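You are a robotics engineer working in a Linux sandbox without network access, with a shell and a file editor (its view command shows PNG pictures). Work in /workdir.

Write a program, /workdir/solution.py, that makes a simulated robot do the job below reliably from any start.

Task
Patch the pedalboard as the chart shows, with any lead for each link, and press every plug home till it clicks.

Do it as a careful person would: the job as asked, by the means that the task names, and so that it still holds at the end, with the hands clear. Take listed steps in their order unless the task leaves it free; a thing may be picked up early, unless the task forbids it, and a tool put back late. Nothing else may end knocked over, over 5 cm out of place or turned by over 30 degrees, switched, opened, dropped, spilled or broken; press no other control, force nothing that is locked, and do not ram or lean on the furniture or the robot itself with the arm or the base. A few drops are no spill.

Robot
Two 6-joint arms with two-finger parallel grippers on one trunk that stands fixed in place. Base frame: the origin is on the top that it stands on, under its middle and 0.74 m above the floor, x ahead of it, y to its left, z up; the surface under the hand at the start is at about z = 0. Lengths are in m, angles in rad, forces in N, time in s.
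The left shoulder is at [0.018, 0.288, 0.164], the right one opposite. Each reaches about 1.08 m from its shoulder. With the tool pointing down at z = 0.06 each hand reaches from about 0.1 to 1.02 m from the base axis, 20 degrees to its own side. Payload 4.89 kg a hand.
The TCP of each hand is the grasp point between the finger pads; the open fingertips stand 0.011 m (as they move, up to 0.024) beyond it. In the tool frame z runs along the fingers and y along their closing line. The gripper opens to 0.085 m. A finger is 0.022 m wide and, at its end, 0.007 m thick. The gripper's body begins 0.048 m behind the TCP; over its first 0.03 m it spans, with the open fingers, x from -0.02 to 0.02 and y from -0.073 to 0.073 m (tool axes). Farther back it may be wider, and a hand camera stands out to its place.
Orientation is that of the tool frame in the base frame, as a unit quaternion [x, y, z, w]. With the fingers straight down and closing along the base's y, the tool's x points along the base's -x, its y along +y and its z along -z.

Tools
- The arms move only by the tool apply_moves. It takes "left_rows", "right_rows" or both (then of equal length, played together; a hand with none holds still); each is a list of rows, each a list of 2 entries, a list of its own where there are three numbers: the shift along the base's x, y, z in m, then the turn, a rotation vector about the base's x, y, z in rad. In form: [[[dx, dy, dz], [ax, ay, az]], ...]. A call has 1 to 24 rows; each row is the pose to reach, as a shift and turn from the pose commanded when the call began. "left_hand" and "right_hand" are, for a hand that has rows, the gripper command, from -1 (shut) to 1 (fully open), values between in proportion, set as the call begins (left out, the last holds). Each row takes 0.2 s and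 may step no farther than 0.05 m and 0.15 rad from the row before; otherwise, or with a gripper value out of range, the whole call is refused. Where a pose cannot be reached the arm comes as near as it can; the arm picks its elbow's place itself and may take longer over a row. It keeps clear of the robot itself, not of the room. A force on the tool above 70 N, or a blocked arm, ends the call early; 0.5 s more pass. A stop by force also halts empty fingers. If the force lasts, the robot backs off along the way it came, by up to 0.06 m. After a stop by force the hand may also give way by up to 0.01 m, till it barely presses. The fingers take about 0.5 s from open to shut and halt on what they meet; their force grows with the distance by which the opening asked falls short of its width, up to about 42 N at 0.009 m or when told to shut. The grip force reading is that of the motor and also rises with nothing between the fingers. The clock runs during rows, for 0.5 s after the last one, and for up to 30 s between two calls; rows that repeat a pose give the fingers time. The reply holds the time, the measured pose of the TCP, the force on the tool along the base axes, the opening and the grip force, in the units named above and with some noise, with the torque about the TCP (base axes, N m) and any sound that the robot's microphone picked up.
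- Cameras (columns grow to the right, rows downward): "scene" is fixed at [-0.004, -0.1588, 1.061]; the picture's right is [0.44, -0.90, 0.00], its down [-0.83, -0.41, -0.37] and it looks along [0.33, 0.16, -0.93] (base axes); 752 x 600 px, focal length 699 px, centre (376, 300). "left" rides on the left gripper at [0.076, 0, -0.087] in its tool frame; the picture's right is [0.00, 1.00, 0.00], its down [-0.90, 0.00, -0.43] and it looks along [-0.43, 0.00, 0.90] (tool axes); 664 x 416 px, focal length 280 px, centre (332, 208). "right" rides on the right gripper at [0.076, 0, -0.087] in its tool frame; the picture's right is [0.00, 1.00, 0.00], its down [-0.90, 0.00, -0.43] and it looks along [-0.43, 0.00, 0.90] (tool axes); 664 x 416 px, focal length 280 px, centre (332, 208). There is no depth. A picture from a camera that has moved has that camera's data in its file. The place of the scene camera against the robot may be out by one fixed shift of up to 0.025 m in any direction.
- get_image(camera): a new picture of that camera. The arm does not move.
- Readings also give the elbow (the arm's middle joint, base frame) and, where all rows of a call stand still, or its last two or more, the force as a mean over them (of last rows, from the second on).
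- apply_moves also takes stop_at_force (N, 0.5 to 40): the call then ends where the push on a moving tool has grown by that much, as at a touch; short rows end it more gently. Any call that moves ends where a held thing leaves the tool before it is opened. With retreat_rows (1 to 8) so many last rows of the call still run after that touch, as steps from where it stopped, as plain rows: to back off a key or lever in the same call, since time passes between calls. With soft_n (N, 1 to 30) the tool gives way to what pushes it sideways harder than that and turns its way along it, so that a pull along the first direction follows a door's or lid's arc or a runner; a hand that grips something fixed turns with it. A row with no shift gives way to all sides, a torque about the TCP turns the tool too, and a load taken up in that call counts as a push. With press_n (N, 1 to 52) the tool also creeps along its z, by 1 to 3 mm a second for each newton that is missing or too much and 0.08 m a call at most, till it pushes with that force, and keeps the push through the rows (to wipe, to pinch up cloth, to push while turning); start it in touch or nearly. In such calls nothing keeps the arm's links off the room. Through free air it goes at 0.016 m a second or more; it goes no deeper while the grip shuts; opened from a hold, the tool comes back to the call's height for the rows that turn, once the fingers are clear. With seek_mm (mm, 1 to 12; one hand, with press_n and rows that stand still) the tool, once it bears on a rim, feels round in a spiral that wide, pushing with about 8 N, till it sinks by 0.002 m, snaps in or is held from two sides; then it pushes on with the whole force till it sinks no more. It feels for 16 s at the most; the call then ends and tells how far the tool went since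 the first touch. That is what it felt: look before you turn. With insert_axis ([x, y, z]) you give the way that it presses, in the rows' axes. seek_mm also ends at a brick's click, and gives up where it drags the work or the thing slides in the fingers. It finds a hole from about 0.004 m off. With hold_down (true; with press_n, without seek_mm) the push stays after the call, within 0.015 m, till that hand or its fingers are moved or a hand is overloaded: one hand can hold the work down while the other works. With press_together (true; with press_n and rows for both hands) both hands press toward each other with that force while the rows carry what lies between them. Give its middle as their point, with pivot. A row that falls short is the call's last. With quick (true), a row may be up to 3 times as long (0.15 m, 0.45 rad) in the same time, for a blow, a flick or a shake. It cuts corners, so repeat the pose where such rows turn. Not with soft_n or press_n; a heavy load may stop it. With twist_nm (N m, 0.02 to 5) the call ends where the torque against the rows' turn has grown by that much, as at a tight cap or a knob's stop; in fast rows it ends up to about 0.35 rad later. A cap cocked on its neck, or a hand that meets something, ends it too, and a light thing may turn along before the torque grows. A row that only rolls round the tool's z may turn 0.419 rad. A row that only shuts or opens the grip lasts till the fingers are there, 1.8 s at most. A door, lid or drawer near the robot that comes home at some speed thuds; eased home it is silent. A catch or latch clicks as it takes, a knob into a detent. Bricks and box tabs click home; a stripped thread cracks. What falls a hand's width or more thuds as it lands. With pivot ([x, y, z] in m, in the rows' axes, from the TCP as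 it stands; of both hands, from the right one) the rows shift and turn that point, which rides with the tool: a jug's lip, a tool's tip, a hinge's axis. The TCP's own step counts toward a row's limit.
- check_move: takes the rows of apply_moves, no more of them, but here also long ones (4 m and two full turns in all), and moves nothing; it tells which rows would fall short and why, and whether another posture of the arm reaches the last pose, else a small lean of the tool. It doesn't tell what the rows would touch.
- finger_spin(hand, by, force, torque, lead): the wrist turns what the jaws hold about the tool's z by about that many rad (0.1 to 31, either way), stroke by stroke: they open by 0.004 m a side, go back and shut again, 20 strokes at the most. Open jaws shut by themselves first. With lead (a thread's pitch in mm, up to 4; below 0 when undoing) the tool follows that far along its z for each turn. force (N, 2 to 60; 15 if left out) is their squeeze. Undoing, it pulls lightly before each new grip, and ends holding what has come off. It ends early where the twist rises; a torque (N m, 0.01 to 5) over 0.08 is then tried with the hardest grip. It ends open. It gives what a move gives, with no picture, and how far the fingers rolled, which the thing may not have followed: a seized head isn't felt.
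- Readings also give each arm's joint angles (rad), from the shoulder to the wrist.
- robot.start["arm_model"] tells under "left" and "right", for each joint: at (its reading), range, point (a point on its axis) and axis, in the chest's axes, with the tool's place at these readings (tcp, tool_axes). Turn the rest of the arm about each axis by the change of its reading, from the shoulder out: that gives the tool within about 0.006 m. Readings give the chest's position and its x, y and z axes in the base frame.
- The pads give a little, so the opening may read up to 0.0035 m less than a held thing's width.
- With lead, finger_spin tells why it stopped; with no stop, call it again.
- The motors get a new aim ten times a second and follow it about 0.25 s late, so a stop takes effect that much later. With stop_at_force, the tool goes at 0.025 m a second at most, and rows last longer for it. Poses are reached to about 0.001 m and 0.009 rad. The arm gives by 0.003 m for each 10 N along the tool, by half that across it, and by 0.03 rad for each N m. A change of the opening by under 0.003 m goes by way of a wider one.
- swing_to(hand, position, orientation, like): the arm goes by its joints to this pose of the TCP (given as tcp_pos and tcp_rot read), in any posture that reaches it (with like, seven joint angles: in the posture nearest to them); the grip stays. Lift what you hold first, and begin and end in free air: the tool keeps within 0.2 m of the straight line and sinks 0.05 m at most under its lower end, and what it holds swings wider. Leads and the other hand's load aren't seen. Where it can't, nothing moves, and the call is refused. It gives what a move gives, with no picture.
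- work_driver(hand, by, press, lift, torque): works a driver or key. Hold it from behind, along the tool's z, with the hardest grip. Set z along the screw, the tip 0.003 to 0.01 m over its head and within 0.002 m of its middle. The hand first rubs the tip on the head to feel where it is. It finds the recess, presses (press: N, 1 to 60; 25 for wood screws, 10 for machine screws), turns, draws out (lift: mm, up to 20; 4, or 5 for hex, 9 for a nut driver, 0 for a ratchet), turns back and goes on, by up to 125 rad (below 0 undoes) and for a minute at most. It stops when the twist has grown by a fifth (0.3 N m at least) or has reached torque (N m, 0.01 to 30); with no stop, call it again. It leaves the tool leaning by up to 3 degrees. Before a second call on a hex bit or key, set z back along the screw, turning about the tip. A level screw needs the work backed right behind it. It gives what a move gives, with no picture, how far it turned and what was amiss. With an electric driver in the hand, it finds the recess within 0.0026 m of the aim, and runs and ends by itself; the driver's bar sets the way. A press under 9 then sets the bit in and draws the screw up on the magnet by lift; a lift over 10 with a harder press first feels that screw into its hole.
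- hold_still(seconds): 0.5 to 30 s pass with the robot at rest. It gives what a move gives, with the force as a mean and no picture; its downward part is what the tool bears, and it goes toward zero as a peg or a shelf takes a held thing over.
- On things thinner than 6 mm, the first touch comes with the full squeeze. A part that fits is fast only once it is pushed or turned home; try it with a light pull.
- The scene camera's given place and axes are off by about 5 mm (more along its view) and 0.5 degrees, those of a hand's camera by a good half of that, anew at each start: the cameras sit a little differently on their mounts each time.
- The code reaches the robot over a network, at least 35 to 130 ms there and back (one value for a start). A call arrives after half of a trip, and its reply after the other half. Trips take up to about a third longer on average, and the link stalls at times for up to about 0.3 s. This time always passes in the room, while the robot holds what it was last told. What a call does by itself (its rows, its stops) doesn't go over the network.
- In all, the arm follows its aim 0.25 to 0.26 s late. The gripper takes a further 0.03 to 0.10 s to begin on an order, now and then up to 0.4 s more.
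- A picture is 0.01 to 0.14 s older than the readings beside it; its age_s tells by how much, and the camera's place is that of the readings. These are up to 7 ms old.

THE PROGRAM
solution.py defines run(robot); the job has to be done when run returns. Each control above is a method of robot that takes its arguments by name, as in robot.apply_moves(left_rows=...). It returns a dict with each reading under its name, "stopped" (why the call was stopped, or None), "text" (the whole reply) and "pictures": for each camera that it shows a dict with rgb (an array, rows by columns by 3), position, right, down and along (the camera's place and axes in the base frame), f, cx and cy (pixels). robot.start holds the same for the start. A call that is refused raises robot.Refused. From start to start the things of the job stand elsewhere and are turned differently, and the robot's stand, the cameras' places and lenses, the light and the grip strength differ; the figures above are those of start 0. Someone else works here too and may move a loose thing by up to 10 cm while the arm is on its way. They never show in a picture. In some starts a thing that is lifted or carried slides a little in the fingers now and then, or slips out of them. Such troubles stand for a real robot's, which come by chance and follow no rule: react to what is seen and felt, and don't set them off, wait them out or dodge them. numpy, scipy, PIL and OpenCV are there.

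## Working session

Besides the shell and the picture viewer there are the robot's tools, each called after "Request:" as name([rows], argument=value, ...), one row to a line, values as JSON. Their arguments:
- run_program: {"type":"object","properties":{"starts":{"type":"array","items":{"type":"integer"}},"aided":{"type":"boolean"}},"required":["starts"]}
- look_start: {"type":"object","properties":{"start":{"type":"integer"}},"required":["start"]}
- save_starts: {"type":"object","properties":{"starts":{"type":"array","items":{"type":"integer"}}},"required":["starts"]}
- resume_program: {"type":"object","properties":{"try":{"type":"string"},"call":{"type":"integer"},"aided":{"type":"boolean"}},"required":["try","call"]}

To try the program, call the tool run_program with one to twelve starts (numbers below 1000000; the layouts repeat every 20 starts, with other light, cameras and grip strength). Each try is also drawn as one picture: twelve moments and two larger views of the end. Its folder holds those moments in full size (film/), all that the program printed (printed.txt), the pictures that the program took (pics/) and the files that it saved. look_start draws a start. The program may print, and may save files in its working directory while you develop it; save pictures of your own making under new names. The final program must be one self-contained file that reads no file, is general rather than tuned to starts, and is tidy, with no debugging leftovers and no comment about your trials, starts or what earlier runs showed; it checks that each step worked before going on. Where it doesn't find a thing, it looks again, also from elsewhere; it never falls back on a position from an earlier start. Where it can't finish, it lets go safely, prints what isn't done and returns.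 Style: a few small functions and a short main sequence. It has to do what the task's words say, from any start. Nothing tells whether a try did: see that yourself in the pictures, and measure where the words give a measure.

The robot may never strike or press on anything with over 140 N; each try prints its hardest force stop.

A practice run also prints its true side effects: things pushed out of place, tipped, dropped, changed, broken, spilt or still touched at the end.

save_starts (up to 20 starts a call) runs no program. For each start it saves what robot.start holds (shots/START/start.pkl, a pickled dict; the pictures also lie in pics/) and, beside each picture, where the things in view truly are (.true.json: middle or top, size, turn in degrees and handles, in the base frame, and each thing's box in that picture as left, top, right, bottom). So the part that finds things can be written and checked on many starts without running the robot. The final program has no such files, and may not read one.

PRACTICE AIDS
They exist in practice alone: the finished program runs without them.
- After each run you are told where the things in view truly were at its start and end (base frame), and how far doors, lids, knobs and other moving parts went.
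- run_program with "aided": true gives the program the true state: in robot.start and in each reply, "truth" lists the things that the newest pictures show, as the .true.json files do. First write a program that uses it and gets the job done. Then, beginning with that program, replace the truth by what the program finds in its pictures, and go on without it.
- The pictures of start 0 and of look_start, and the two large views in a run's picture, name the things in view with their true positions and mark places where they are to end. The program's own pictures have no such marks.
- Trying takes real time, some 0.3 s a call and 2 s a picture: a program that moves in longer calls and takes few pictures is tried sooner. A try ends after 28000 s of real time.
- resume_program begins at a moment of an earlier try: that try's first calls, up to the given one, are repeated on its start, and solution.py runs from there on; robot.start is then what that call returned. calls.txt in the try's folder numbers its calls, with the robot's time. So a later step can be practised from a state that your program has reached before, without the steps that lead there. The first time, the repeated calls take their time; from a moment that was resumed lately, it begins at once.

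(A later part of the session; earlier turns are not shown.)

View /workdir/dev/sheet0.png

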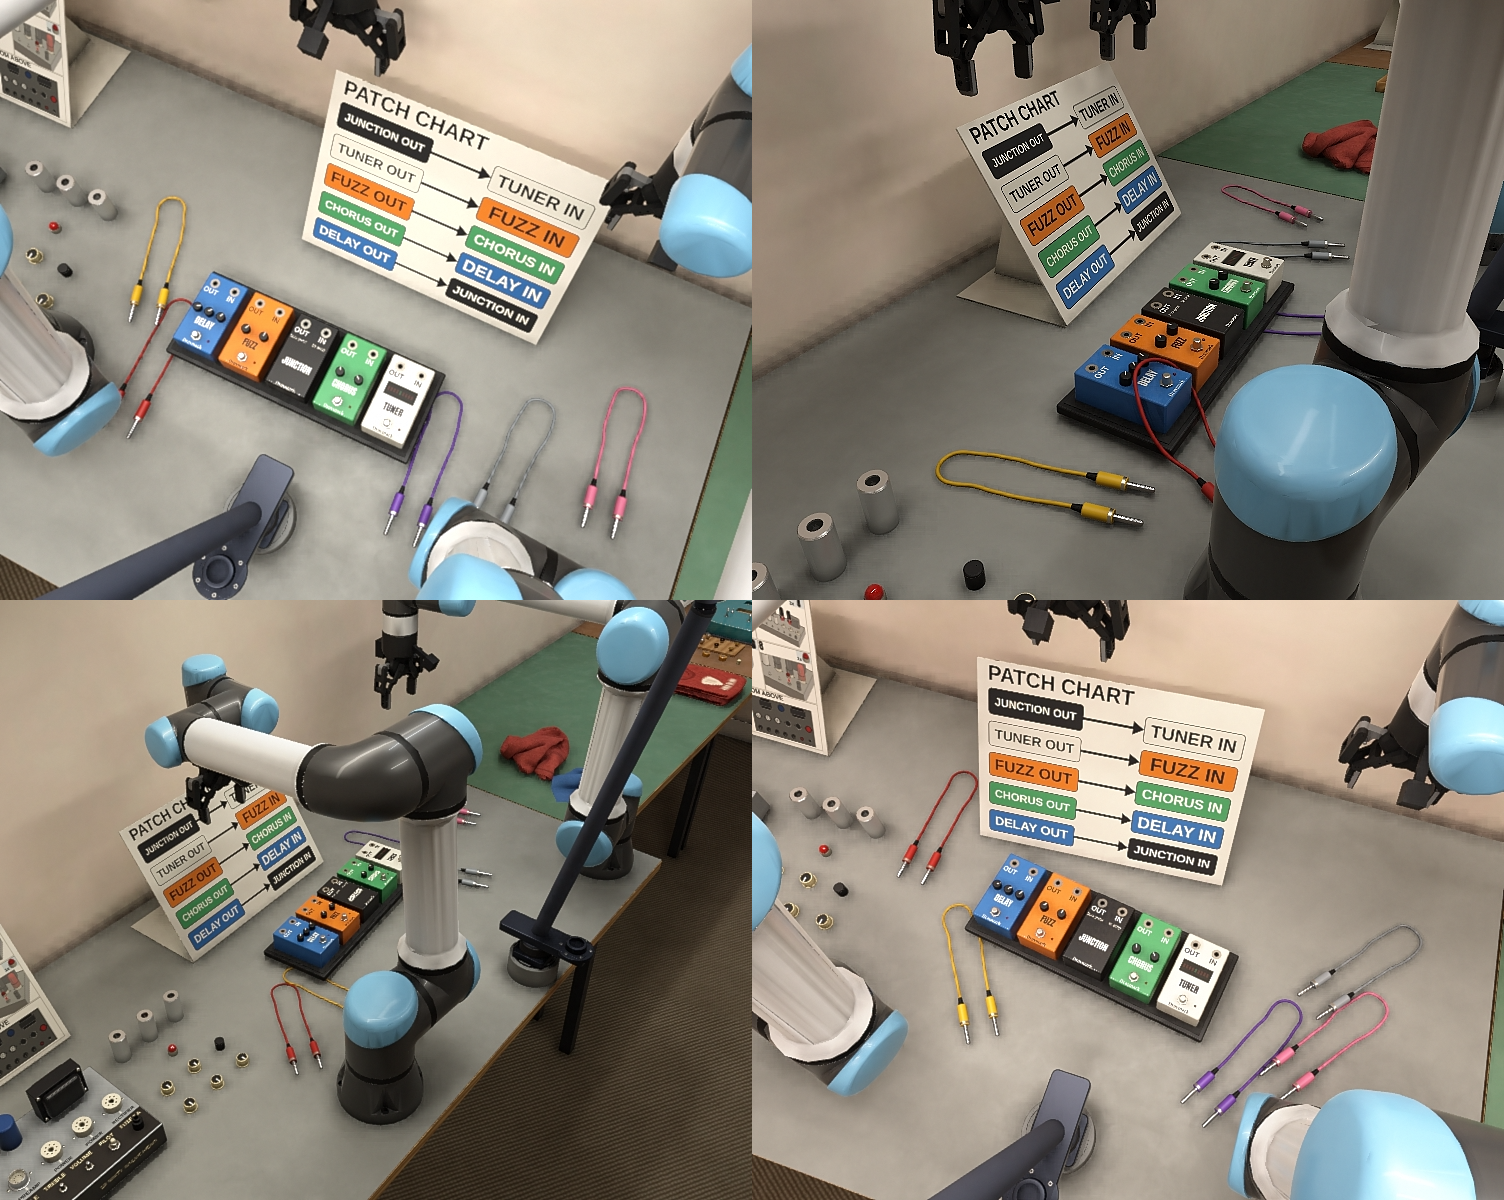

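View /workdir/dev/sheet1.png

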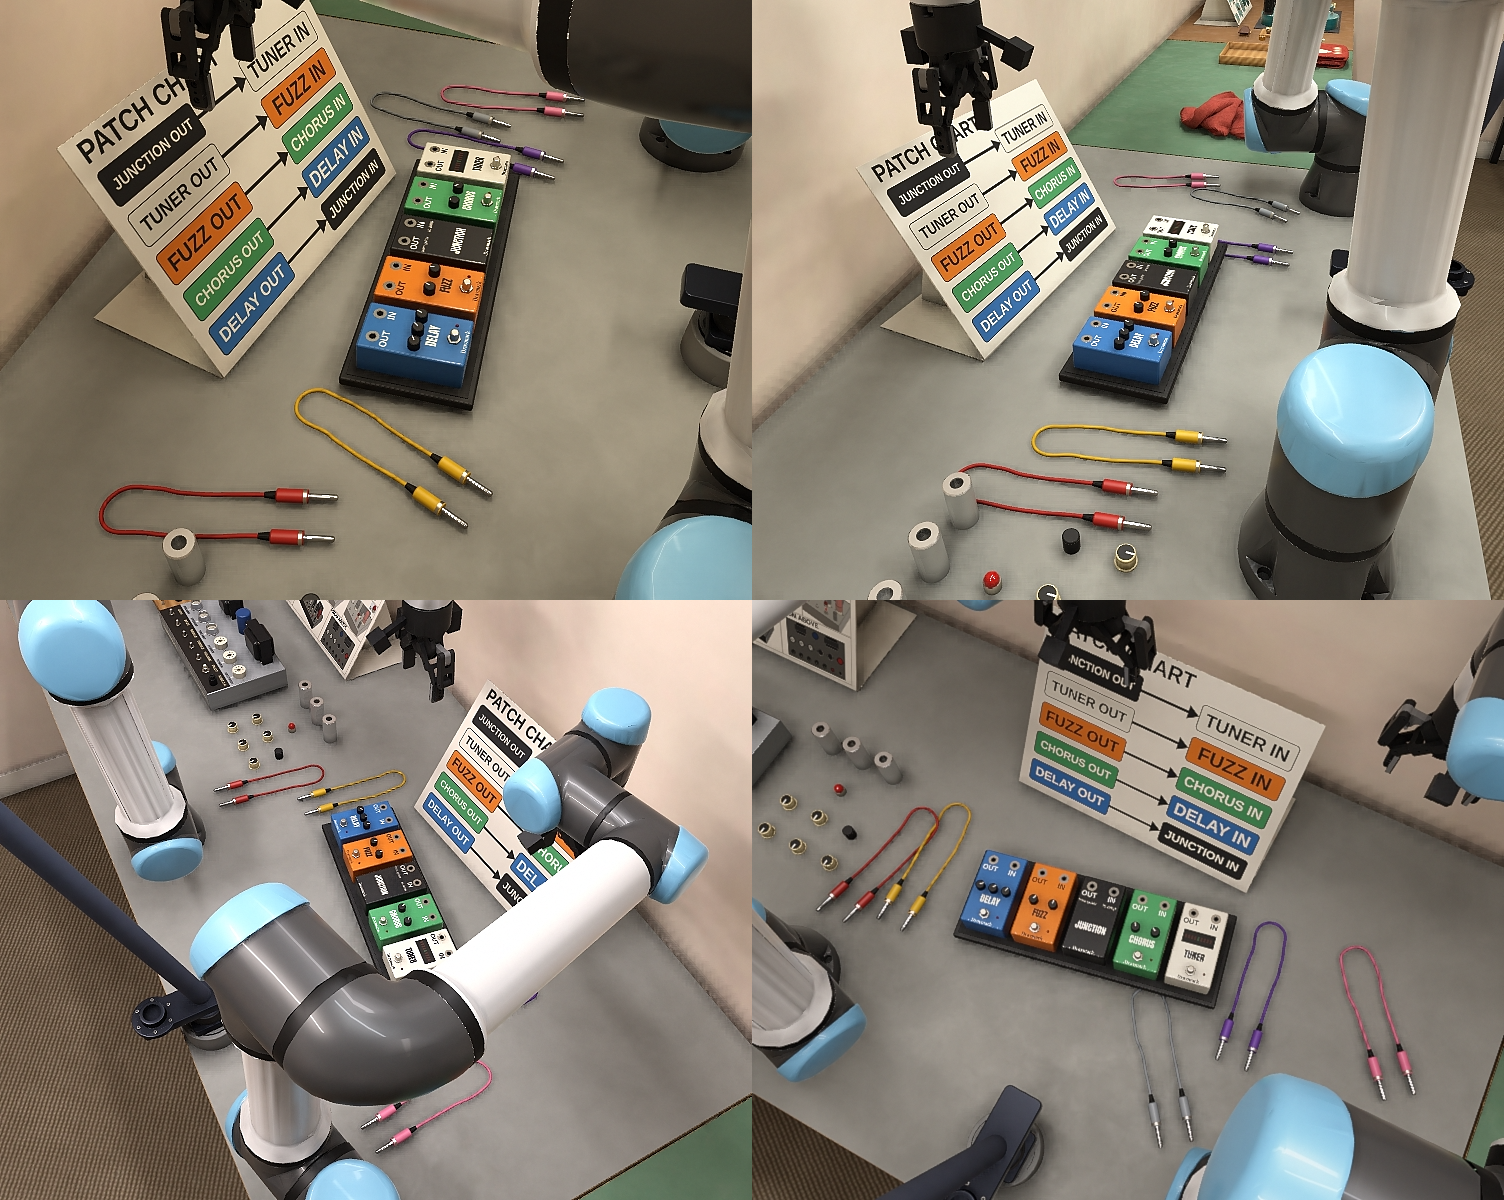

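View /workdir/dev/sheet2.png

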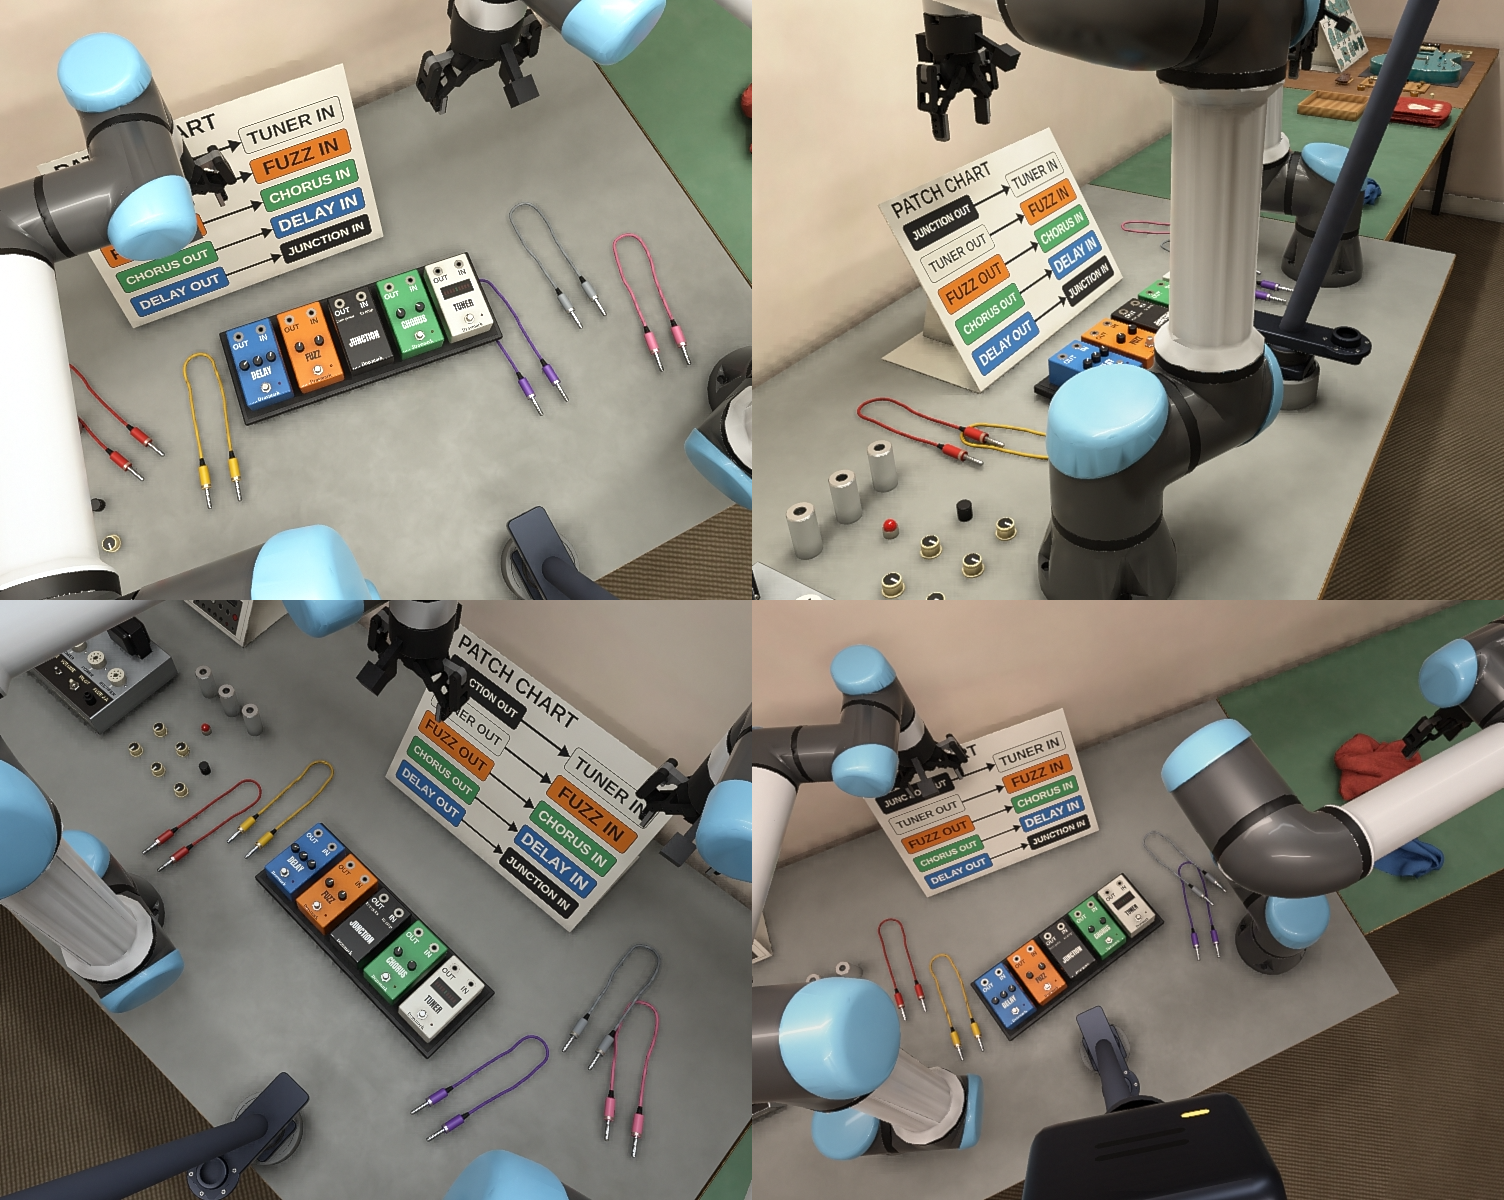

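View /workdir/dev/sheet3.png

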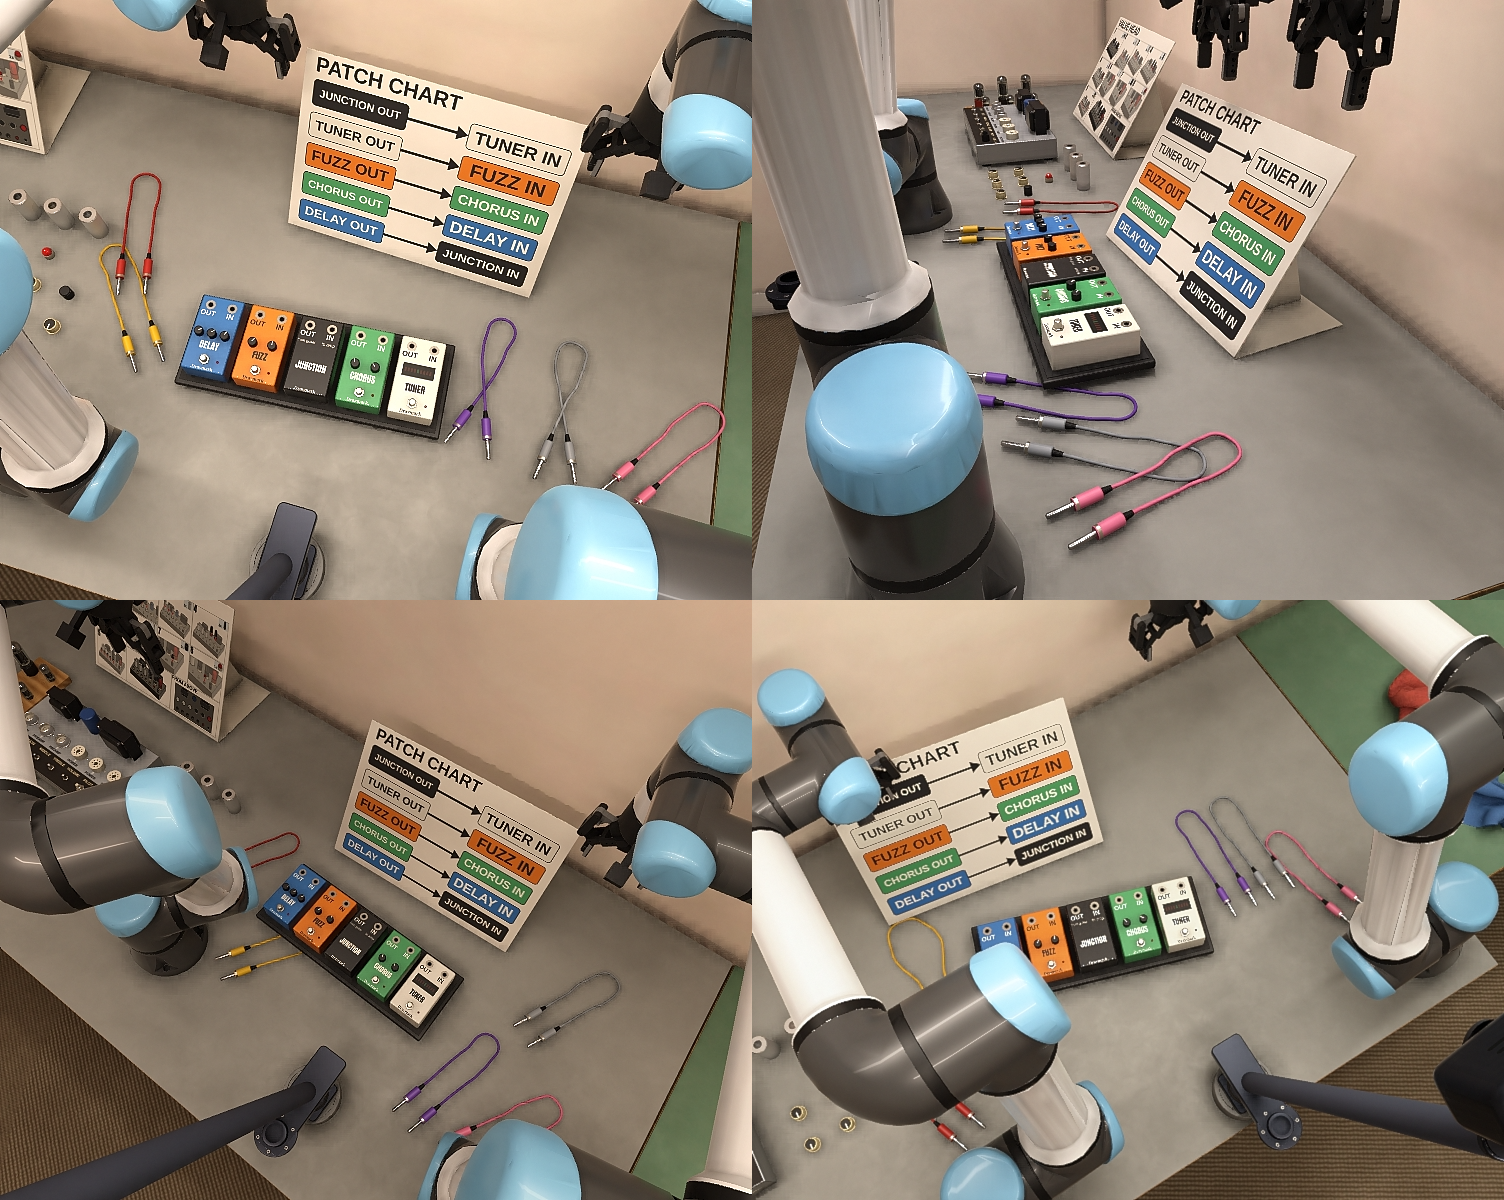

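View /workdir/dev/sheet4.png

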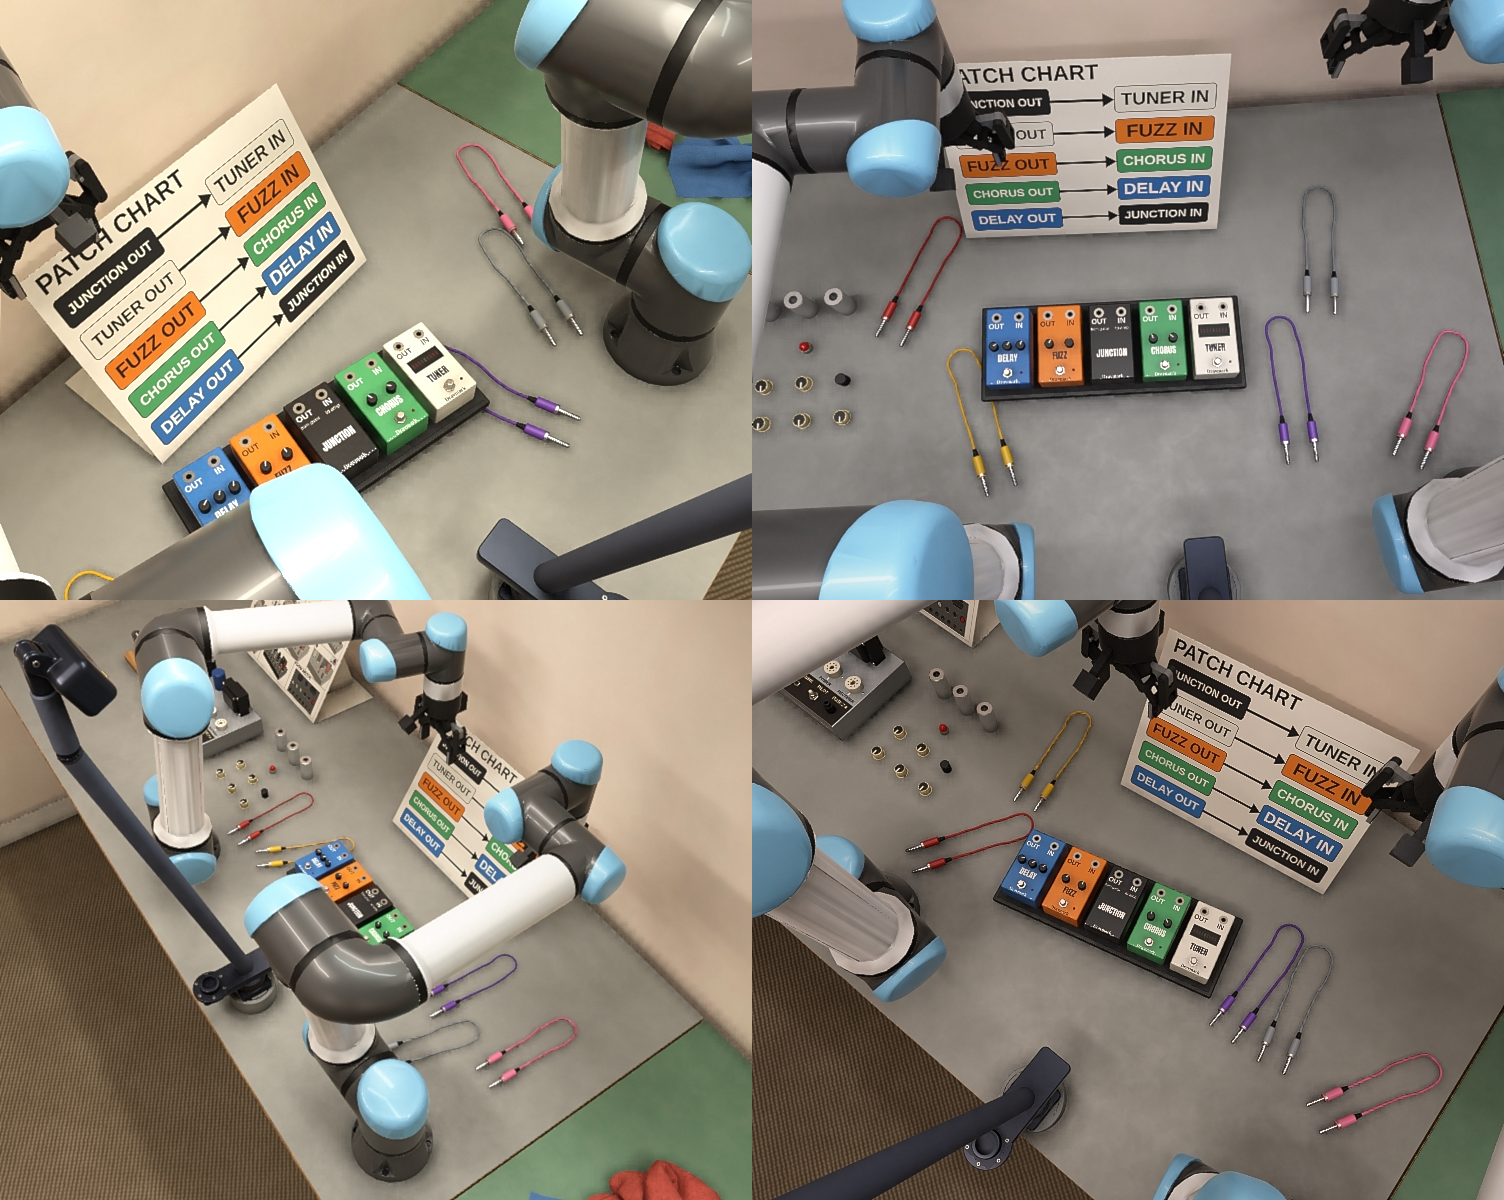

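```bash
cd /workdir; python -c "
import json,pickle
for s in range(20):
    d=pickle.load(open(f'shots/{s}/start.pkl','rb'))
    th={}
    t=json.load(open(f'shots/{s}/pics/000_scene.true.json'))['things']
    print(s,'L',d['left_tcp_pos'],'R',d['right_tcp_pos'],'chest',d['chest position'],d['chest axes'][0], d['arm_model']['left']['point'][0], d['arm_model']['right']['point'][0], 'f',d['pictures']['left']['f'],d['pictures']['right']['f'],d['pictures']['left']['rgb'].shape)
    print('   ',' '.join('%s(%.0f,%.0f,%.0f|%.0f)'%(x['name'][:3],*[1000*c for c in x['centre']],x.get('yaw',0)) for x in t if 'lead' not in x['name']))
"
```

```text
0 L [0.5468, 0.1256, 0.3397] R [0.47, -0.3056, 0.3385] chest [0.0001, -0.0001, 0.1638] [1.0, 0.0004, 0.0] [0.06, 0.42, 0.0] [0.06, -0.42, 0.0] f 280.0 280.0 (416, 664, 3)
    red(45,282,7|-86) red(48,238,7|-86) yel(203,346,7|-71) yel(217,305,7|-71) pur(93,-167,7|-86) pur(95,-211,7|-86) gre(151,-272,7|-94) gre(148,-316,7|-94) pin(225,-418,7|-85) pin(229,-462,7|-85) pat(515,-52,133|-90)
1 L [0.5251, 0.1973, 0.348] R [0.5801, -0.1497, 0.315] chest [-0.0001, -0.0002, 0.164] [1.0, 0.0, 0.0] [0.06, 0.42, 0.0] [0.06, -0.42, 0.0] f 280.0 280.0 (416, 664, 3)
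    red(152,329,7|-114) yel(239,404,7|-74) yel(251,362,7|-74) gre(240,-238,7|-63) gre(260,-277,7|-63) pin(343,-344,7|-110) pin(329,-386,7|-110) pat(596,-40,133|-83) ped(308,105,39|-87)
2 L [0.575, 0.254, 0.2898] R [0.5126, -0.2279, 0.3578] chest [-0.0, 0.0001, 0.1638] [1.0, 0.0, 0.0] [0.06, 0.42, 0.0] [0.06, -0.42, 0.0] f 280.0 280.0 (416, 664, 3)
    red(221,469,7|-124) red(196,433,7|-124) pur(405,-157,7|-78) pur(414,-200,7|-78) gre(243,-156,7|-72) gre(260,-197,7|-68) pin(402,-351,7|-73) pin(415,-393,7|-73) pat(655,200,133|-88) ped(402,94,39|-83) val(470,526,29|-90)
3 L [0.5402, 0.1514, 0.3662] R [0.4874, -0.278, 0.3156] chest [-0.0001, -0.0001, 0.1639] [1.0, 0.0, 0.0] [0.06, 0.42, 0.0] [0.06, -0.42, 0.0] f 280.0 280.0 (416, 664, 3)
    red(335,399,7|-90) red(335,355,7|-90) yel(110,196,7|-56) yel(135,159,7|-56) pur(129,-168,7|-121) pur(106,-205,7|-121) gre(334,-298,7|-129) gre(306,-333,7|-129) pin(200,-269,7|-126) pin(174,-305,7|-126) pat(529,100,133|-85)
4 L [0.5557, 0.0764, 0.3074] R [0.5318, -0.3251, 0.3581] chest [0.0002, -0.0, 0.1639] [1.0, 0.0004, 0.0] [0.06, 0.42, 0.0] [0.06, -0.42, 0.0] f 280.0 280.0 (416, 664, 3)
    red(386,367,7|-75) red(398,325,7|-75) yel(268,293,7|-110) yel(252,252,7|-110) pur(277,-263,7|-98) pur(271,-306,7|-98) gre(369,-327,7|-99) gre(362,-371,7|-99) pin(259,-426,7|-84) pin(264,-470,7|-84) pat(592,-11,133|-100)
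5 L [0.5364, 0.1644, 0.3029] R [0.2629, -0.7219, 0.3083] chest [-0.0, 0.0001, 0.164] [1.0, 0.0004, 0.0] [0.06, 0.42, 0.0] [0.06, -0.42, 0.0] f 280.0 280.0 (416, 664, 3)
    red(261,440,7|-84) red(265,396,7|-84) yel(198,344,7|-82) yel(204,301,7|-82) pur(167,-131,7|-93) pur(165,-174,7|-93) gre(181,-305,7|-119) gre(160,-344,7|-119) pin(335,-404,7|-77) pin(345,-447,7|-77) pat(583,18,133|-98)
6 L [0.512, 0.229, 0.3687] R [0.54, -0.1521, 0.3027] chest [0.0001, 0.0, 0.164] [1.0, 0.0, 0.0] [0.06, 0.42, 0.0] [0.06, -0.42, 0.0] f 280.0 280.0 (416, 664, 3)
    red(222,489,7|-96) red(217,445,7|-96) yel(367,388,7|-95) yel(363,344,7|-95) pur(333,-156,7|-94) pur(330,-200,7|-95) pin(176,-273,7|-86) pin(179,-317,7|-86) pat(651,64,133|-84) ped(384,83,39|-99)
7 L [0.5439, 0.1386, 0.3546] R [0.5835, -0.2752, 0.3428] chest [0.0001, 0.0001, 0.164] [1.0, 0.0, 0.0] [0.06, 0.42, 0.0] [0.06, -0.42, 0.0] f 280.0 280.0 (416, 664, 3)
    red(199,437,7|-103) red(204,390,7|-102) yel(233,354,7|-88) yel(234,310,7|-89) pur(280,-201,7|-83) pur(285,-244,7|-83) gre(128,-165,7|-52) gre(155,-199,7|-52) pin(331,-417,7|-52) pin(358,-452,7|-52) pat(601,72,133|-91)
8 L [0.5824, 0.23, 0.2667] R [0.5412, -0.1476, 0.3359] chest [-0.0001, 0.0001, 0.1641] [1.0, 0.0, 0.0] [0.06, 0.42, 0.0] [0.06, -0.42, 0.0] f 280.0 280.0 (416, 664, 3)
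    red(385,471,7|-63) red(405,432,7|-63) yel(308,375,7|-102) yel(299,332,7|-102) pur(215,-112,7|-90) pur(217,-156,7|-88) gre(306,-235,7|-89) gre(307,-279,7|-89) pin(192,-318,7|-102) pin(183,-361,7|-102) pat(656,173,133|-94)
9 L [0.4647, 0.0962, 0.3569] R [0.2367, -0.7613, 0.2885] chest [0.0, -0.0, 0.164] [1.0, 0.0004, 0.0] [0.06, 0.42, 0.0] [0.06, -0.42, 0.0] f 280.0 280.0 (416, 664, 3)
    red(318,343,7|-92) red(316,300,7|-92) pur(112,-256,7|-91) pur(112,-300,7|-91) gre(187,-351,7|-110) pin(300,-466,7|-72) pin(314,-507,7|-72) pat(472,1,133|-91) red(318,-854,26|0) blu(113,-806,15|0) ped(216,-12,39|-96)
10 L [0.524, 0.2008, 0.3366] R [0.5725, -0.1716, 0.3445] chest [0.0, 0.0001, 0.1637] [1.0, 0.0, 0.0] [0.06, 0.42, 0.0] [0.06, -0.42, 0.0] f 280.0 280.0 (416, 664, 3)
    red(199,476,7|-95) red(196,433,7|-95) yel(312,389,7|-89) yel(313,345,7|-89) pur(193,-149,7|-106) pur(181,-191,7|-106) gre(420,-246,7|-85) gre(425,-291,7|-85) pin(355,-355,7|-60) pin(364,-399,7|-63) pat(647,67,133|-92)
11 L [0.5538, 0.0898, 0.2714] R [0.2246, -0.757, 0.3116] chest [0.0, -0.0, 0.1641] [1.0, 0.0, 0.0] [0.06, 0.42, 0.0] [0.06, -0.42, 0.0] f 280.0 280.0 (416, 664, 3)
    red(263,355,7|-90) red(263,311,7|-90) yel(137,273,7|-90) yel(137,229,7|-90) pur(119,-268,7|-106) pur(107,-310,7|-106) gre(217,-331,8|-67) gre(233,-373,7|-69) pin(202,-464,7|-111) pin(187,-505,7|-111) pat(561,20,133|-91)
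12 L [0.6034, 0.2239, 0.2895] R [0.5283, -0.2981, 0.3413] chest [-0.0001, 0.0, 0.1641] [1.0, 0.0004, 0.0] [0.06, 0.42, 0.0] [0.06, -0.42, 0.0] f 280.0 280.0 (416, 664, 3)
    red(352,408,7|-73) red(365,366,7|-73) yel(234,340,7|-52) yel(261,305,7|-52) pur(260,-182,9|67) pur(256,-227,7|106) gre(247,-314,7|79) gre(254,-354,8|109) pin(250,-426,7|-127) pin(224,-461,7|-127) pat(602,-42,133|-94)
13 L [0.5482, 0.1194, 0.318] R [0.5166, -0.2187, 0.3638] chest [0.0003, -0.0, 0.164] [1.0, 0.0, 0.0] [0.06, 0.42, 0.0] [0.06, -0.42, 0.0] f 280.0 280.0 (416, 664, 3)
    red(276,420,7|-102) red(266,377,7|-102) yel(151,324,7|-98) yel(144,280,7|-98) pur(139,-135,7|-118) pur(119,-173,7|-118) gre(192,-239,7|-119) gre(169,-276,7|-122) pin(202,-365,7|-78) pin(214,-404,7|-73) pat(525,34,133|-82)
14 L [0.3733, 0.6353, 0.3664] R [0.5234, -0.2016, 0.3216] chest [0.0, 0.0, 0.1639] [1.0, 0.0004, 0.0] [0.06, 0.42, 0.0] [0.06, -0.42, 0.0] f 280.0 280.0 (416, 664, 3)
    red(231,473,7|-118) red(211,434,7|-118) yel(113,299,7|-123) yel(90,262,7|-123) pur(97,-140,7|-106) pur(85,-182,7|-106) gre(352,-242,7|-114) gre(334,-282,7|-114) pin(97,-244,7|-122) val(370,650,29|-90) val(370,588,29|-90)
15 L [0.6537, 0.31, 0.2661] R [0.6593, -0.2584, 0.2769] chest [-0.0001, -0.0, 0.164] [1.0, 0.0, 0.0] [0.06, 0.42, 0.0] [0.06, -0.42, 0.0] f 280.0 280.0 (416, 664, 3)
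    red(185,450,7|-69) red(201,409,7|-69) pur(297,-165,7|-93) pur(294,-209,7|-93) gre(289,-243,7|-90) gre(288,-286,7|-90) pin(170,-325,7|-75) pin(181,-368,7|-75) pat(638,161,133|-98) val(470,588,29|-90) ped(354,83,39|-107)
16 L [0.5464, 0.1279, 0.3391] R [0.2082, -0.7498, 0.3576] chest [-0.0001, -0.0001, 0.164] [1.0, 0.0004, 0.0] [0.06, 0.42, 0.0] [0.06, -0.42, 0.0] f 280.0 280.0 (416, 664, 3)
    pur(104,-188,7|-77) pur(114,-231,7|-77) gre(197,-333,7|-117) gre(177,-372,7|-117) pin(333,-456,7|-116) pin(313,-496,7|-116) pat(560,-55,133|-89) blu(113,-806,15|0) red(318,-854,26|0) ped(308,-1,39|-105)
17 L [0.5651, 0.2725, 0.2803] R [0.6239, -0.2529, 0.333] chest [-0.0, -0.0, 0.1641] [1.0, 0.0, 0.0] [0.06, 0.42, 0.0] [0.06, -0.42, 0.0] f 280.0 280.0 (416, 664, 3)
    red(447,461,7|-116) red(427,421,7|-116) yel(189,314,7|-75) yel(200,271,7|-75) pur(198,-150,7|-90) pur(198,-194,7|-90) gre(431,-222,7|-98) gre(425,-265,7|-98) pin(192,-329,7|-122) pin(169,-367,7|-122) pat(659,116,133|-93)
18 L [0.5471, 0.1241, 0.3091] R [0.4882, -0.2762, 0.3404] chest [0.0001, 0.0001, 0.1639] [1.0, 0.0, 0.0] [0.06, 0.42, 0.0] [0.06, -0.42, 0.0] f 280.0 280.0 (416, 664, 3)
    red(195,415,7|-84) red(199,371,7|-84) yel(220,312,7|-115) yel(202,273,7|-115) pur(309,-210,7|-93) pur(307,-254,7|-93) gre(156,-259,7|-103) pin(312,-396,7|-92) pin(310,-440,7|-92) pat(614,22,133|-88) ped(288,21,39|-90)
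19 L [0.5164, 0.2195, 0.3062] R [0.525, -0.1978, 0.373] chest [0.0003, -0.0, 0.164] [1.0, 0.0, 0.0] [0.06, 0.42, 0.0] [0.06, -0.42, 0.0] f 280.0 280.0 (416, 664, 3)
    red(209,445,7|-121) red(187,408,7|-121) yel(410,384,7|-80) yel(418,341,7|-80) pur(302,-151,7|-92) pur(301,-194,7|-91) gre(302,-236,7|-78) gre(312,-279,7|-78) pin(291,-360,7|-120) pin(269,-398,7|-120) pat(645,49,133|-83)
```

```bash
cd /workdir; python -c "
from PIL import Image
im=Image.new('RGB',(1500,1000))
for k,(s,b) in enumerate([(1,(280,220,600,430)),(7,(280,260,600,470)),(17,(150,290,470,500)),(13,(190,220,510,430))]):
    im.paste(Image.open(f'shots/{s}/pics/000_scene.png').crop(b).resize((750,492),Image.LANCZOS),(750*(k%2),500*(k//2)))
im.save('dev/a.png')
"
```

```text
(no output)
```

View /workdir/dev/a.png

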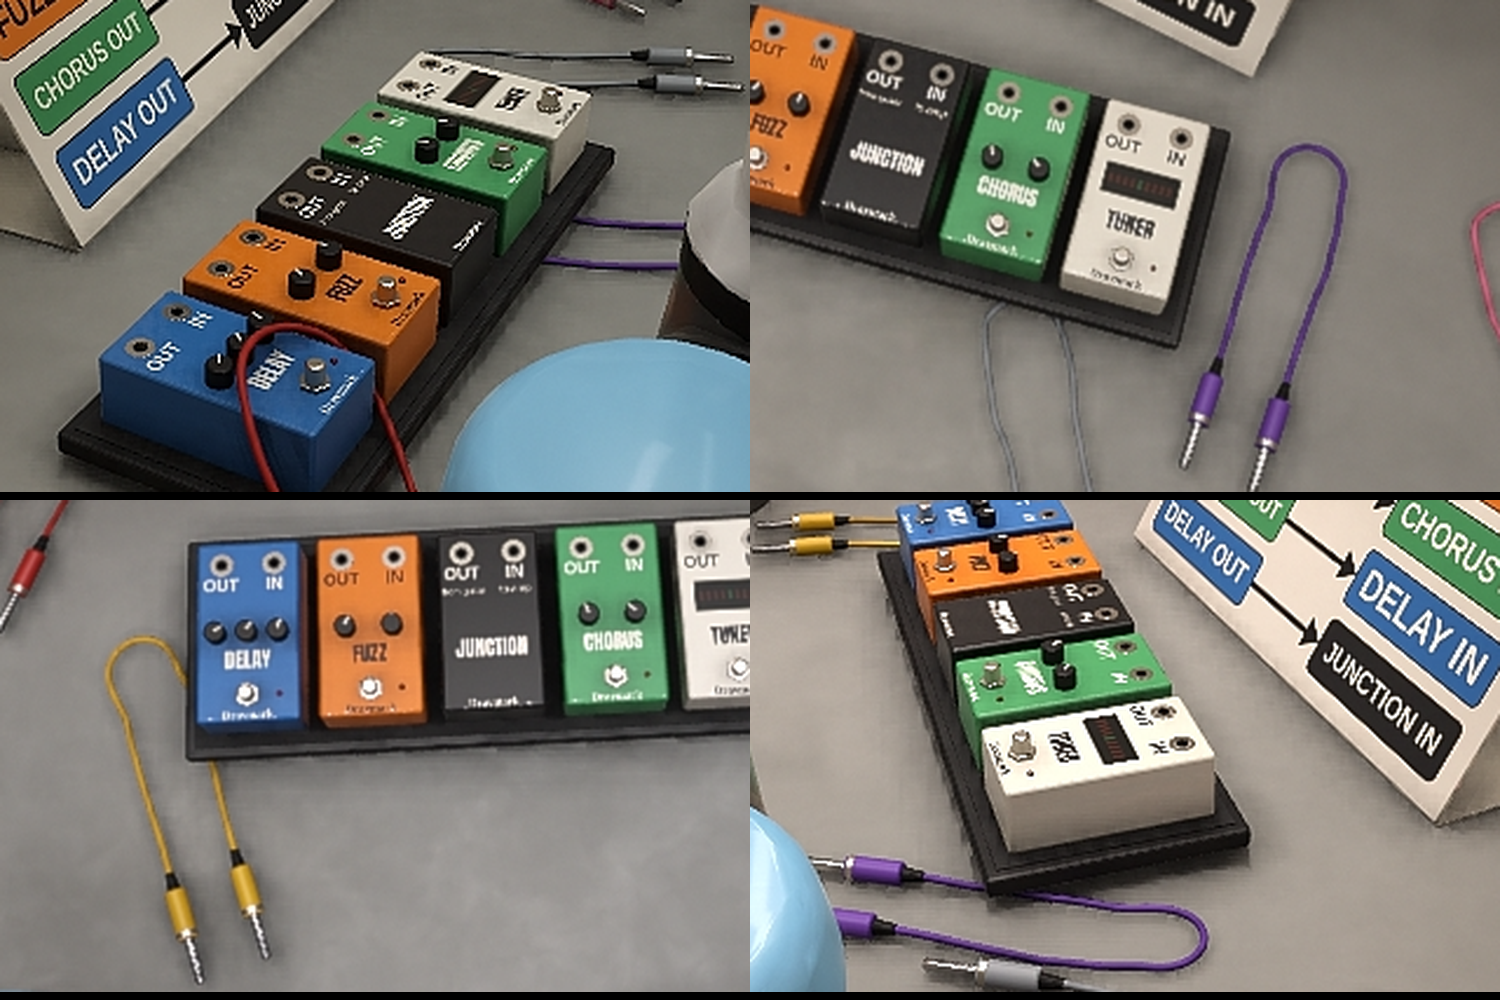

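```bash
cd /workdir; python -c "
import json,pickle,glob
for s in (1,2,6,9,15,16,18):
    t=json.load(open(f'shots/{s}/pics/000_scene.true.json'))['things']
    for x in t:
        if 'ped' in x['name'] or (s==2 and 'jack' not in x['name'] and 'lead' not in x['name']): print(s,x)
names=set()
for f in glob.glob('shots/*/pics/*.true.json'):
    for x in json.load(open(f))['things']: names.add(x['name'])
print(names)
for s in (1,12):
    t=json.load(open(f'shots/{s}/pics/000_scene.true.json'))['things']
    for x in t:
        if 'lead' in x['name']: print(s,x)
"
```

```text
1 {'name': 'pedalboard', 'centre': [0.308, 0.105, 0.039], 'size': [0.41, 0.15, 0.077], 'yaw': -87.0, 'tilt': 0, 'foot_top_z': [0.0, 0.077], 'box': [304, 242, 543, 457]}
2 {'name': 'patch chart', 'centre': [0.655, 0.2, 0.133], 'size': [0.42, 0.193, 0.265], 'yaw': -88.0, 'tilt': 0, 'foot_top_z': [0.0, 0.265], 'box': [118, 181, 324, 364]}
2 {'name': 'pedalboard', 'centre': [0.402, 0.094, 0.039], 'size': [0.41, 0.15, 0.077], 'yaw': -83.0, 'tilt': 0, 'foot_top_z': [0.0, 0.077], 'box': [264, 240, 403, 381]}
2 {'name': 'valve shield', 'centre': [0.47, 0.526, 0.029], 'size': [0.029, 0.029, 0.058], 'yaw': -90.0, 'tilt': 0, 'foot_top_z': [0.0, 0.058], 'box': [163, 390, 184, 423]}
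6 {'name': 'pedalboard', 'centre': [0.384, 0.083, 0.039], 'size': [0.41, 0.15, 0.077], 'yaw': -99.0, 'tilt': 0, 'foot_top_z': [0.0, 0.077], 'box': [322, 201, 458, 381]}
9 {'name': 'pedalboard', 'centre': [0.216, -0.012, 0.039], 'size': [0.41, 0.15, 0.077], 'yaw': -96.0, 'tilt': 0, 'foot_top_z': [0.0, 0.077], 'box': [282, 271, 418, 400]}
15 {'name': 'pedalboard', 'centre': [0.354, 0.083, 0.039], 'size': [0.41, 0.15, 0.077], 'yaw': -107.0, 'tilt': 0, 'foot_top_z': [0.0, 0.077], 'box': [219, 276, 462, 392]}
16 {'name': 'pedalboard', 'centre': [0.308, -0.001, 0.039], 'size': [0.41, 0.15, 0.077], 'yaw': -105.0, 'tilt': 0, 'foot_top_z': [0.0, 0.077], 'box': [162, 322, 490, 534]}
18 {'name': 'pedalboard', 'centre': [0.288, 0.021, 0.039], 'size': [0.41, 0.15, 0.077], 'yaw': -90.0, 'tilt': 0, 'foot_top_z': [0.0, 0.077], 'box': [286, 240, 415, 345]}
{'grey patch lead', 'yellow jack plug', 'blue polishing cloth', 'purple patch lead', 'purple jack plug', 'red jack plug', 'pink patch lead', 'patch chart', 'valve shield', 'grey jack plug', 'red patch lead', 'pink jack plug', 'red t-shirt', 'pedalboard', 'yellow patch lead'}
1 {'name': 'red patch lead', 'centre': [0.24, 0.268, 0.038], 'corners': [[0.166, 0.274, 0.007], [0.267, 0.219, 0.057], [0.289, 0.271, 0.079], [0.184, 0.315, 0.007]], 'top_z': 0.079, 'box': [381, 358, 464, 480]}
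1 {'name': 'yellow patch lead', 'centre': [0.359, 0.416, 0.003], 'corners': [[0.272, 0.414, 0.007], [0.284, 0.371, 0.007], [0.43, 0.423, 0.002], [0.422, 0.453, 0.002]], 'top_z': 0.007, 'box': [183, 450, 335, 509]}
1 {'name': 'purple patch lead', 'centre': [0.241, -0.01, 0.003], 'corners': [[0.155, -0.023, 0.007], [0.172, -0.064, 0.007], [0.311, 0.006, 0.002], [0.299, 0.034, 0.002]], 'top_z': 0.007, 'box': [511, 312, 572, 336]}
1 {'name': 'grey patch lead', 'centre': [0.356, -0.203, 0.003], 'corners': [[0.271, -0.222, 0.007], [0.291, -0.261, 0.007], [0.422, -0.191, 0.002], [0.403, -0.157, 0.002]], 'top_z': 0.007, 'box': [461, 240, 552, 258]}
1 {'name': 'pink patch lead', 'centre': [0.448, -0.405, 0.003], 'corners': [[0.362, -0.397, 0.007], [0.502, -0.445, 0.002], [0.514, -0.408, 0.002], [0.376, -0.356, 0.007]], 'top_z': 0.007, 'box': [469, 185, 539, 213]}
12 {'name': 'red patch lead', 'centre': [0.473, 0.422, 0.003], 'corners': [[0.386, 0.418, 0.008], [0.399, 0.376, 0.007], [0.541, 0.421, 0.002], [0.533, 0.459, 0.002]], 'top_z': 0.008, 'box': [121, 173, 161, 253]}
12 {'name': 'yellow patch lead', 'centre': [0.341, 0.397, 0.003], 'corners': [[0.261, 0.362, 0.007], [0.289, 0.327, 0.007], [0.403, 0.431, 0.002], [0.385, 0.455, 0.002]], 'top_z': 0.007, 'box': [99, 244, 152, 331]}
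12 {'name': 'purple patch lead', 'centre': [0.372, -0.21, 0.005], 'corners': [[0.289, -0.217, 0.007], [0.441, -0.231, 0.002], [0.441, -0.2, 0.003], [0.292, -0.196, 0.006]], 'top_z': 0.01, 'box': [472, 318, 517, 411]}
12 {'name': 'grey patch lead', 'centre': [0.365, -0.33, 0.007], 'corners': [[0.287, -0.343, 0.006], [0.43, -0.346, 0.006], [0.434, -0.316, 0.003], [0.281, -0.321, 0.007]], 'top_z': 0.011, 'box': [551, 341, 588, 434]}
12 {'name': 'pink patch lead', 'centre': [0.332, -0.515, 0.003], 'corners': [[0.252, -0.482, 0.007], [0.371, -0.57, 0.002], [0.394, -0.538, 0.002], [0.278, -0.447, 0.007]], 'top_z': 0.007, 'box': [637, 402, 725, 484]}
```

Request:
look_start(start=4)

```text
time: 0.0
left_tcp_pos: [0.5557, 0.0764, 0.3074]
left_tcp_rot: [0.0, 1.0, 0.0, 0.0]
left_ft_force: [0.3, 0.0, 0.2]
left_ft_torque: [0.03, -0.01, -0.02]
left_finger_gap: 0.085
left_gripper_force: 0.1
left_joint angles: [0.382, 0.23, 0.0, 1.412, 1.644, 1.571, 0.382]
left_elbow: [0.1496, 0.3786, 0.5771]
right_tcp_pos: [0.5318, -0.3251, 0.3581]
right_tcp_rot: [0.0, 1.0, 0.0, 0.0]
right_ft_force: [0.2, -0.1, 0.2]
right_ft_torque: [0.0, 0.02, 0.0]
right_finger_gap: 0.0851
right_gripper_force: 0.1
right_joint angles: [-0.084, -0.07, 0.0, 1.609, 1.539, 1.571, -0.084]
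right_elbow: [0.0298, -0.4108, 0.5893]
chest position: [0.0002, -0.0, 0.1639]
chest axes: [[1.0, 0.0004, 0.0], [-0.0004, 1.0, 0.0], [0.0, 0.0, 1.0]]
pictures: runs/002_start4/pics/000_scene.png, runs/002_start4/pics/000_right.png, runs/002_start4/pics/000_left.png
```

```bash
cd /workdir; cat > dev/lib0.py <<'EOF'
import pickle, time, os
import numpy as np
from scipy.spatial.transform import Rotation as Rot
np.set_printoptions(precision=4, suppress=True, linewidth=150)
DOWN = Rot.from_quat([0, 1, 0, 0])
def rv(*a): return Rot.from_rotvec(np.array(a, float))
class Bot:
    def __init__(s, robot):
        s.r = robot; s.last = robot.start; s.log = []; s.t0=time.time()
    def pose(s, h):
        return np.array(s.last[h + '_tcp_pos']), Rot.from_quat(s.last[h + '_tcp_rot'])
    def call(s, name, **k):
        t=time.time()
        r = getattr(s.r, name)(**k)
        if 'left_tcp_pos' in r: s.last = r
        s.log.append((name, k, r))
        extra=[l for l in r['text'].split('\n') if not l.startswith(('left_','right_','chest','time'))]
        print(len(s.log), name, 'n',len(k.get('left_rows',k.get('right_rows',[]))), 't', r.get('time'), 'real %.1f'%(time.time()-t), 'stop', r.get('stopped'), list(r.get('pictures',{})), extra)
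        return r
    def show(s,h):
        l=s.last
        print('   ',h,l[h+'_tcp_pos'],l[h+'_tcp_rot'],'F',l[h+'_ft_force'],'T',l[h+'_ft_torque'],'gap',l[h+'_finger_gap'],l[h+'_gripper_force'],'q',l[h+'_joint angles'])
    def go(s, step=0.04, turn=0.14, opts={}, **goals):
        cur = {h: s.pose(h) for h in goals}
        d = {h: (np.array(g[0]) - cur[h][0], (g[1] * cur[h][1].inv()).as_rotvec()) for h, g in goals.items()}
        n = max(1, *[int(np.ceil(max(np.linalg.norm(a) / step, np.linalg.norm(b) / turn))) for a, b in d.values()])
        done = 0
        while done < n:
            m = min(24, n - done)
            k = {h + '_rows': [[(a * (i + 1) / n).tolist(), (b * (i + 1) / n).tolist()] for i in range(m)] for h, (a, b) in d.items()}
            r = s.call('apply_moves', **k, **opts); done += m
            if r['stopped']: break
        for h in goals: s.show(h)
        return r
    def grip(s, h, gap, n=3):
        r = s.call('apply_moves', **{h + '_rows': [[[0, 0, 0], [0, 0, 0]]] * n, h + '_hand': float(np.clip(gap / 0.085 * 2 - 1, -1, 1))})
        s.show(h); return r
    def pic(s, c):
        return s.call('get_image', camera=c)
    def save(s):
        pickle.dump(s.log, open('log.pkl', 'wb'))
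EOF
cat > dev/e1.py <<'EOF'
def run(robot):
    b = Bot(robot)
    print(os.getcwd(), os.listdir('.'), os.path.exists('/workdir/dev'))
    print([x for x in dir(robot) if not x.startswith('__')])
    print(robot.start.get('truth'))
    b.go(left=([0.36,0.3,0.3],DOWN), right=([0.36,-0.3,0.3],DOWN))
    b.pic('left'); b.pic('right')
    b.go(left=([0.36,0.1,0.2],DOWN))
    b.pic('left')
    b.go(left=([0.36,0.0,0.15],DOWN))
    b.pic('left')
    b.go(left=([0.36,0.0,0.15],rv(0,0,1.5)*DOWN))
    b.pic('left')
    b.go(left=([0.36,0.1,0.15],rv(0,0,-1.4)*DOWN))
    b.pic('left')
    b.go(left=([0.28,0.28,0.1],DOWN))
    r=b.pic('left')
    print(r.keys(), r['text'], r.get('truth'))
    b.go(left=([0.28,0.28,0.04],DOWN))
    b.pic('left')
    b.save()
EOF
cat dev/lib0.py dev/e1.py > solution.py
```

```text
(no output)
```

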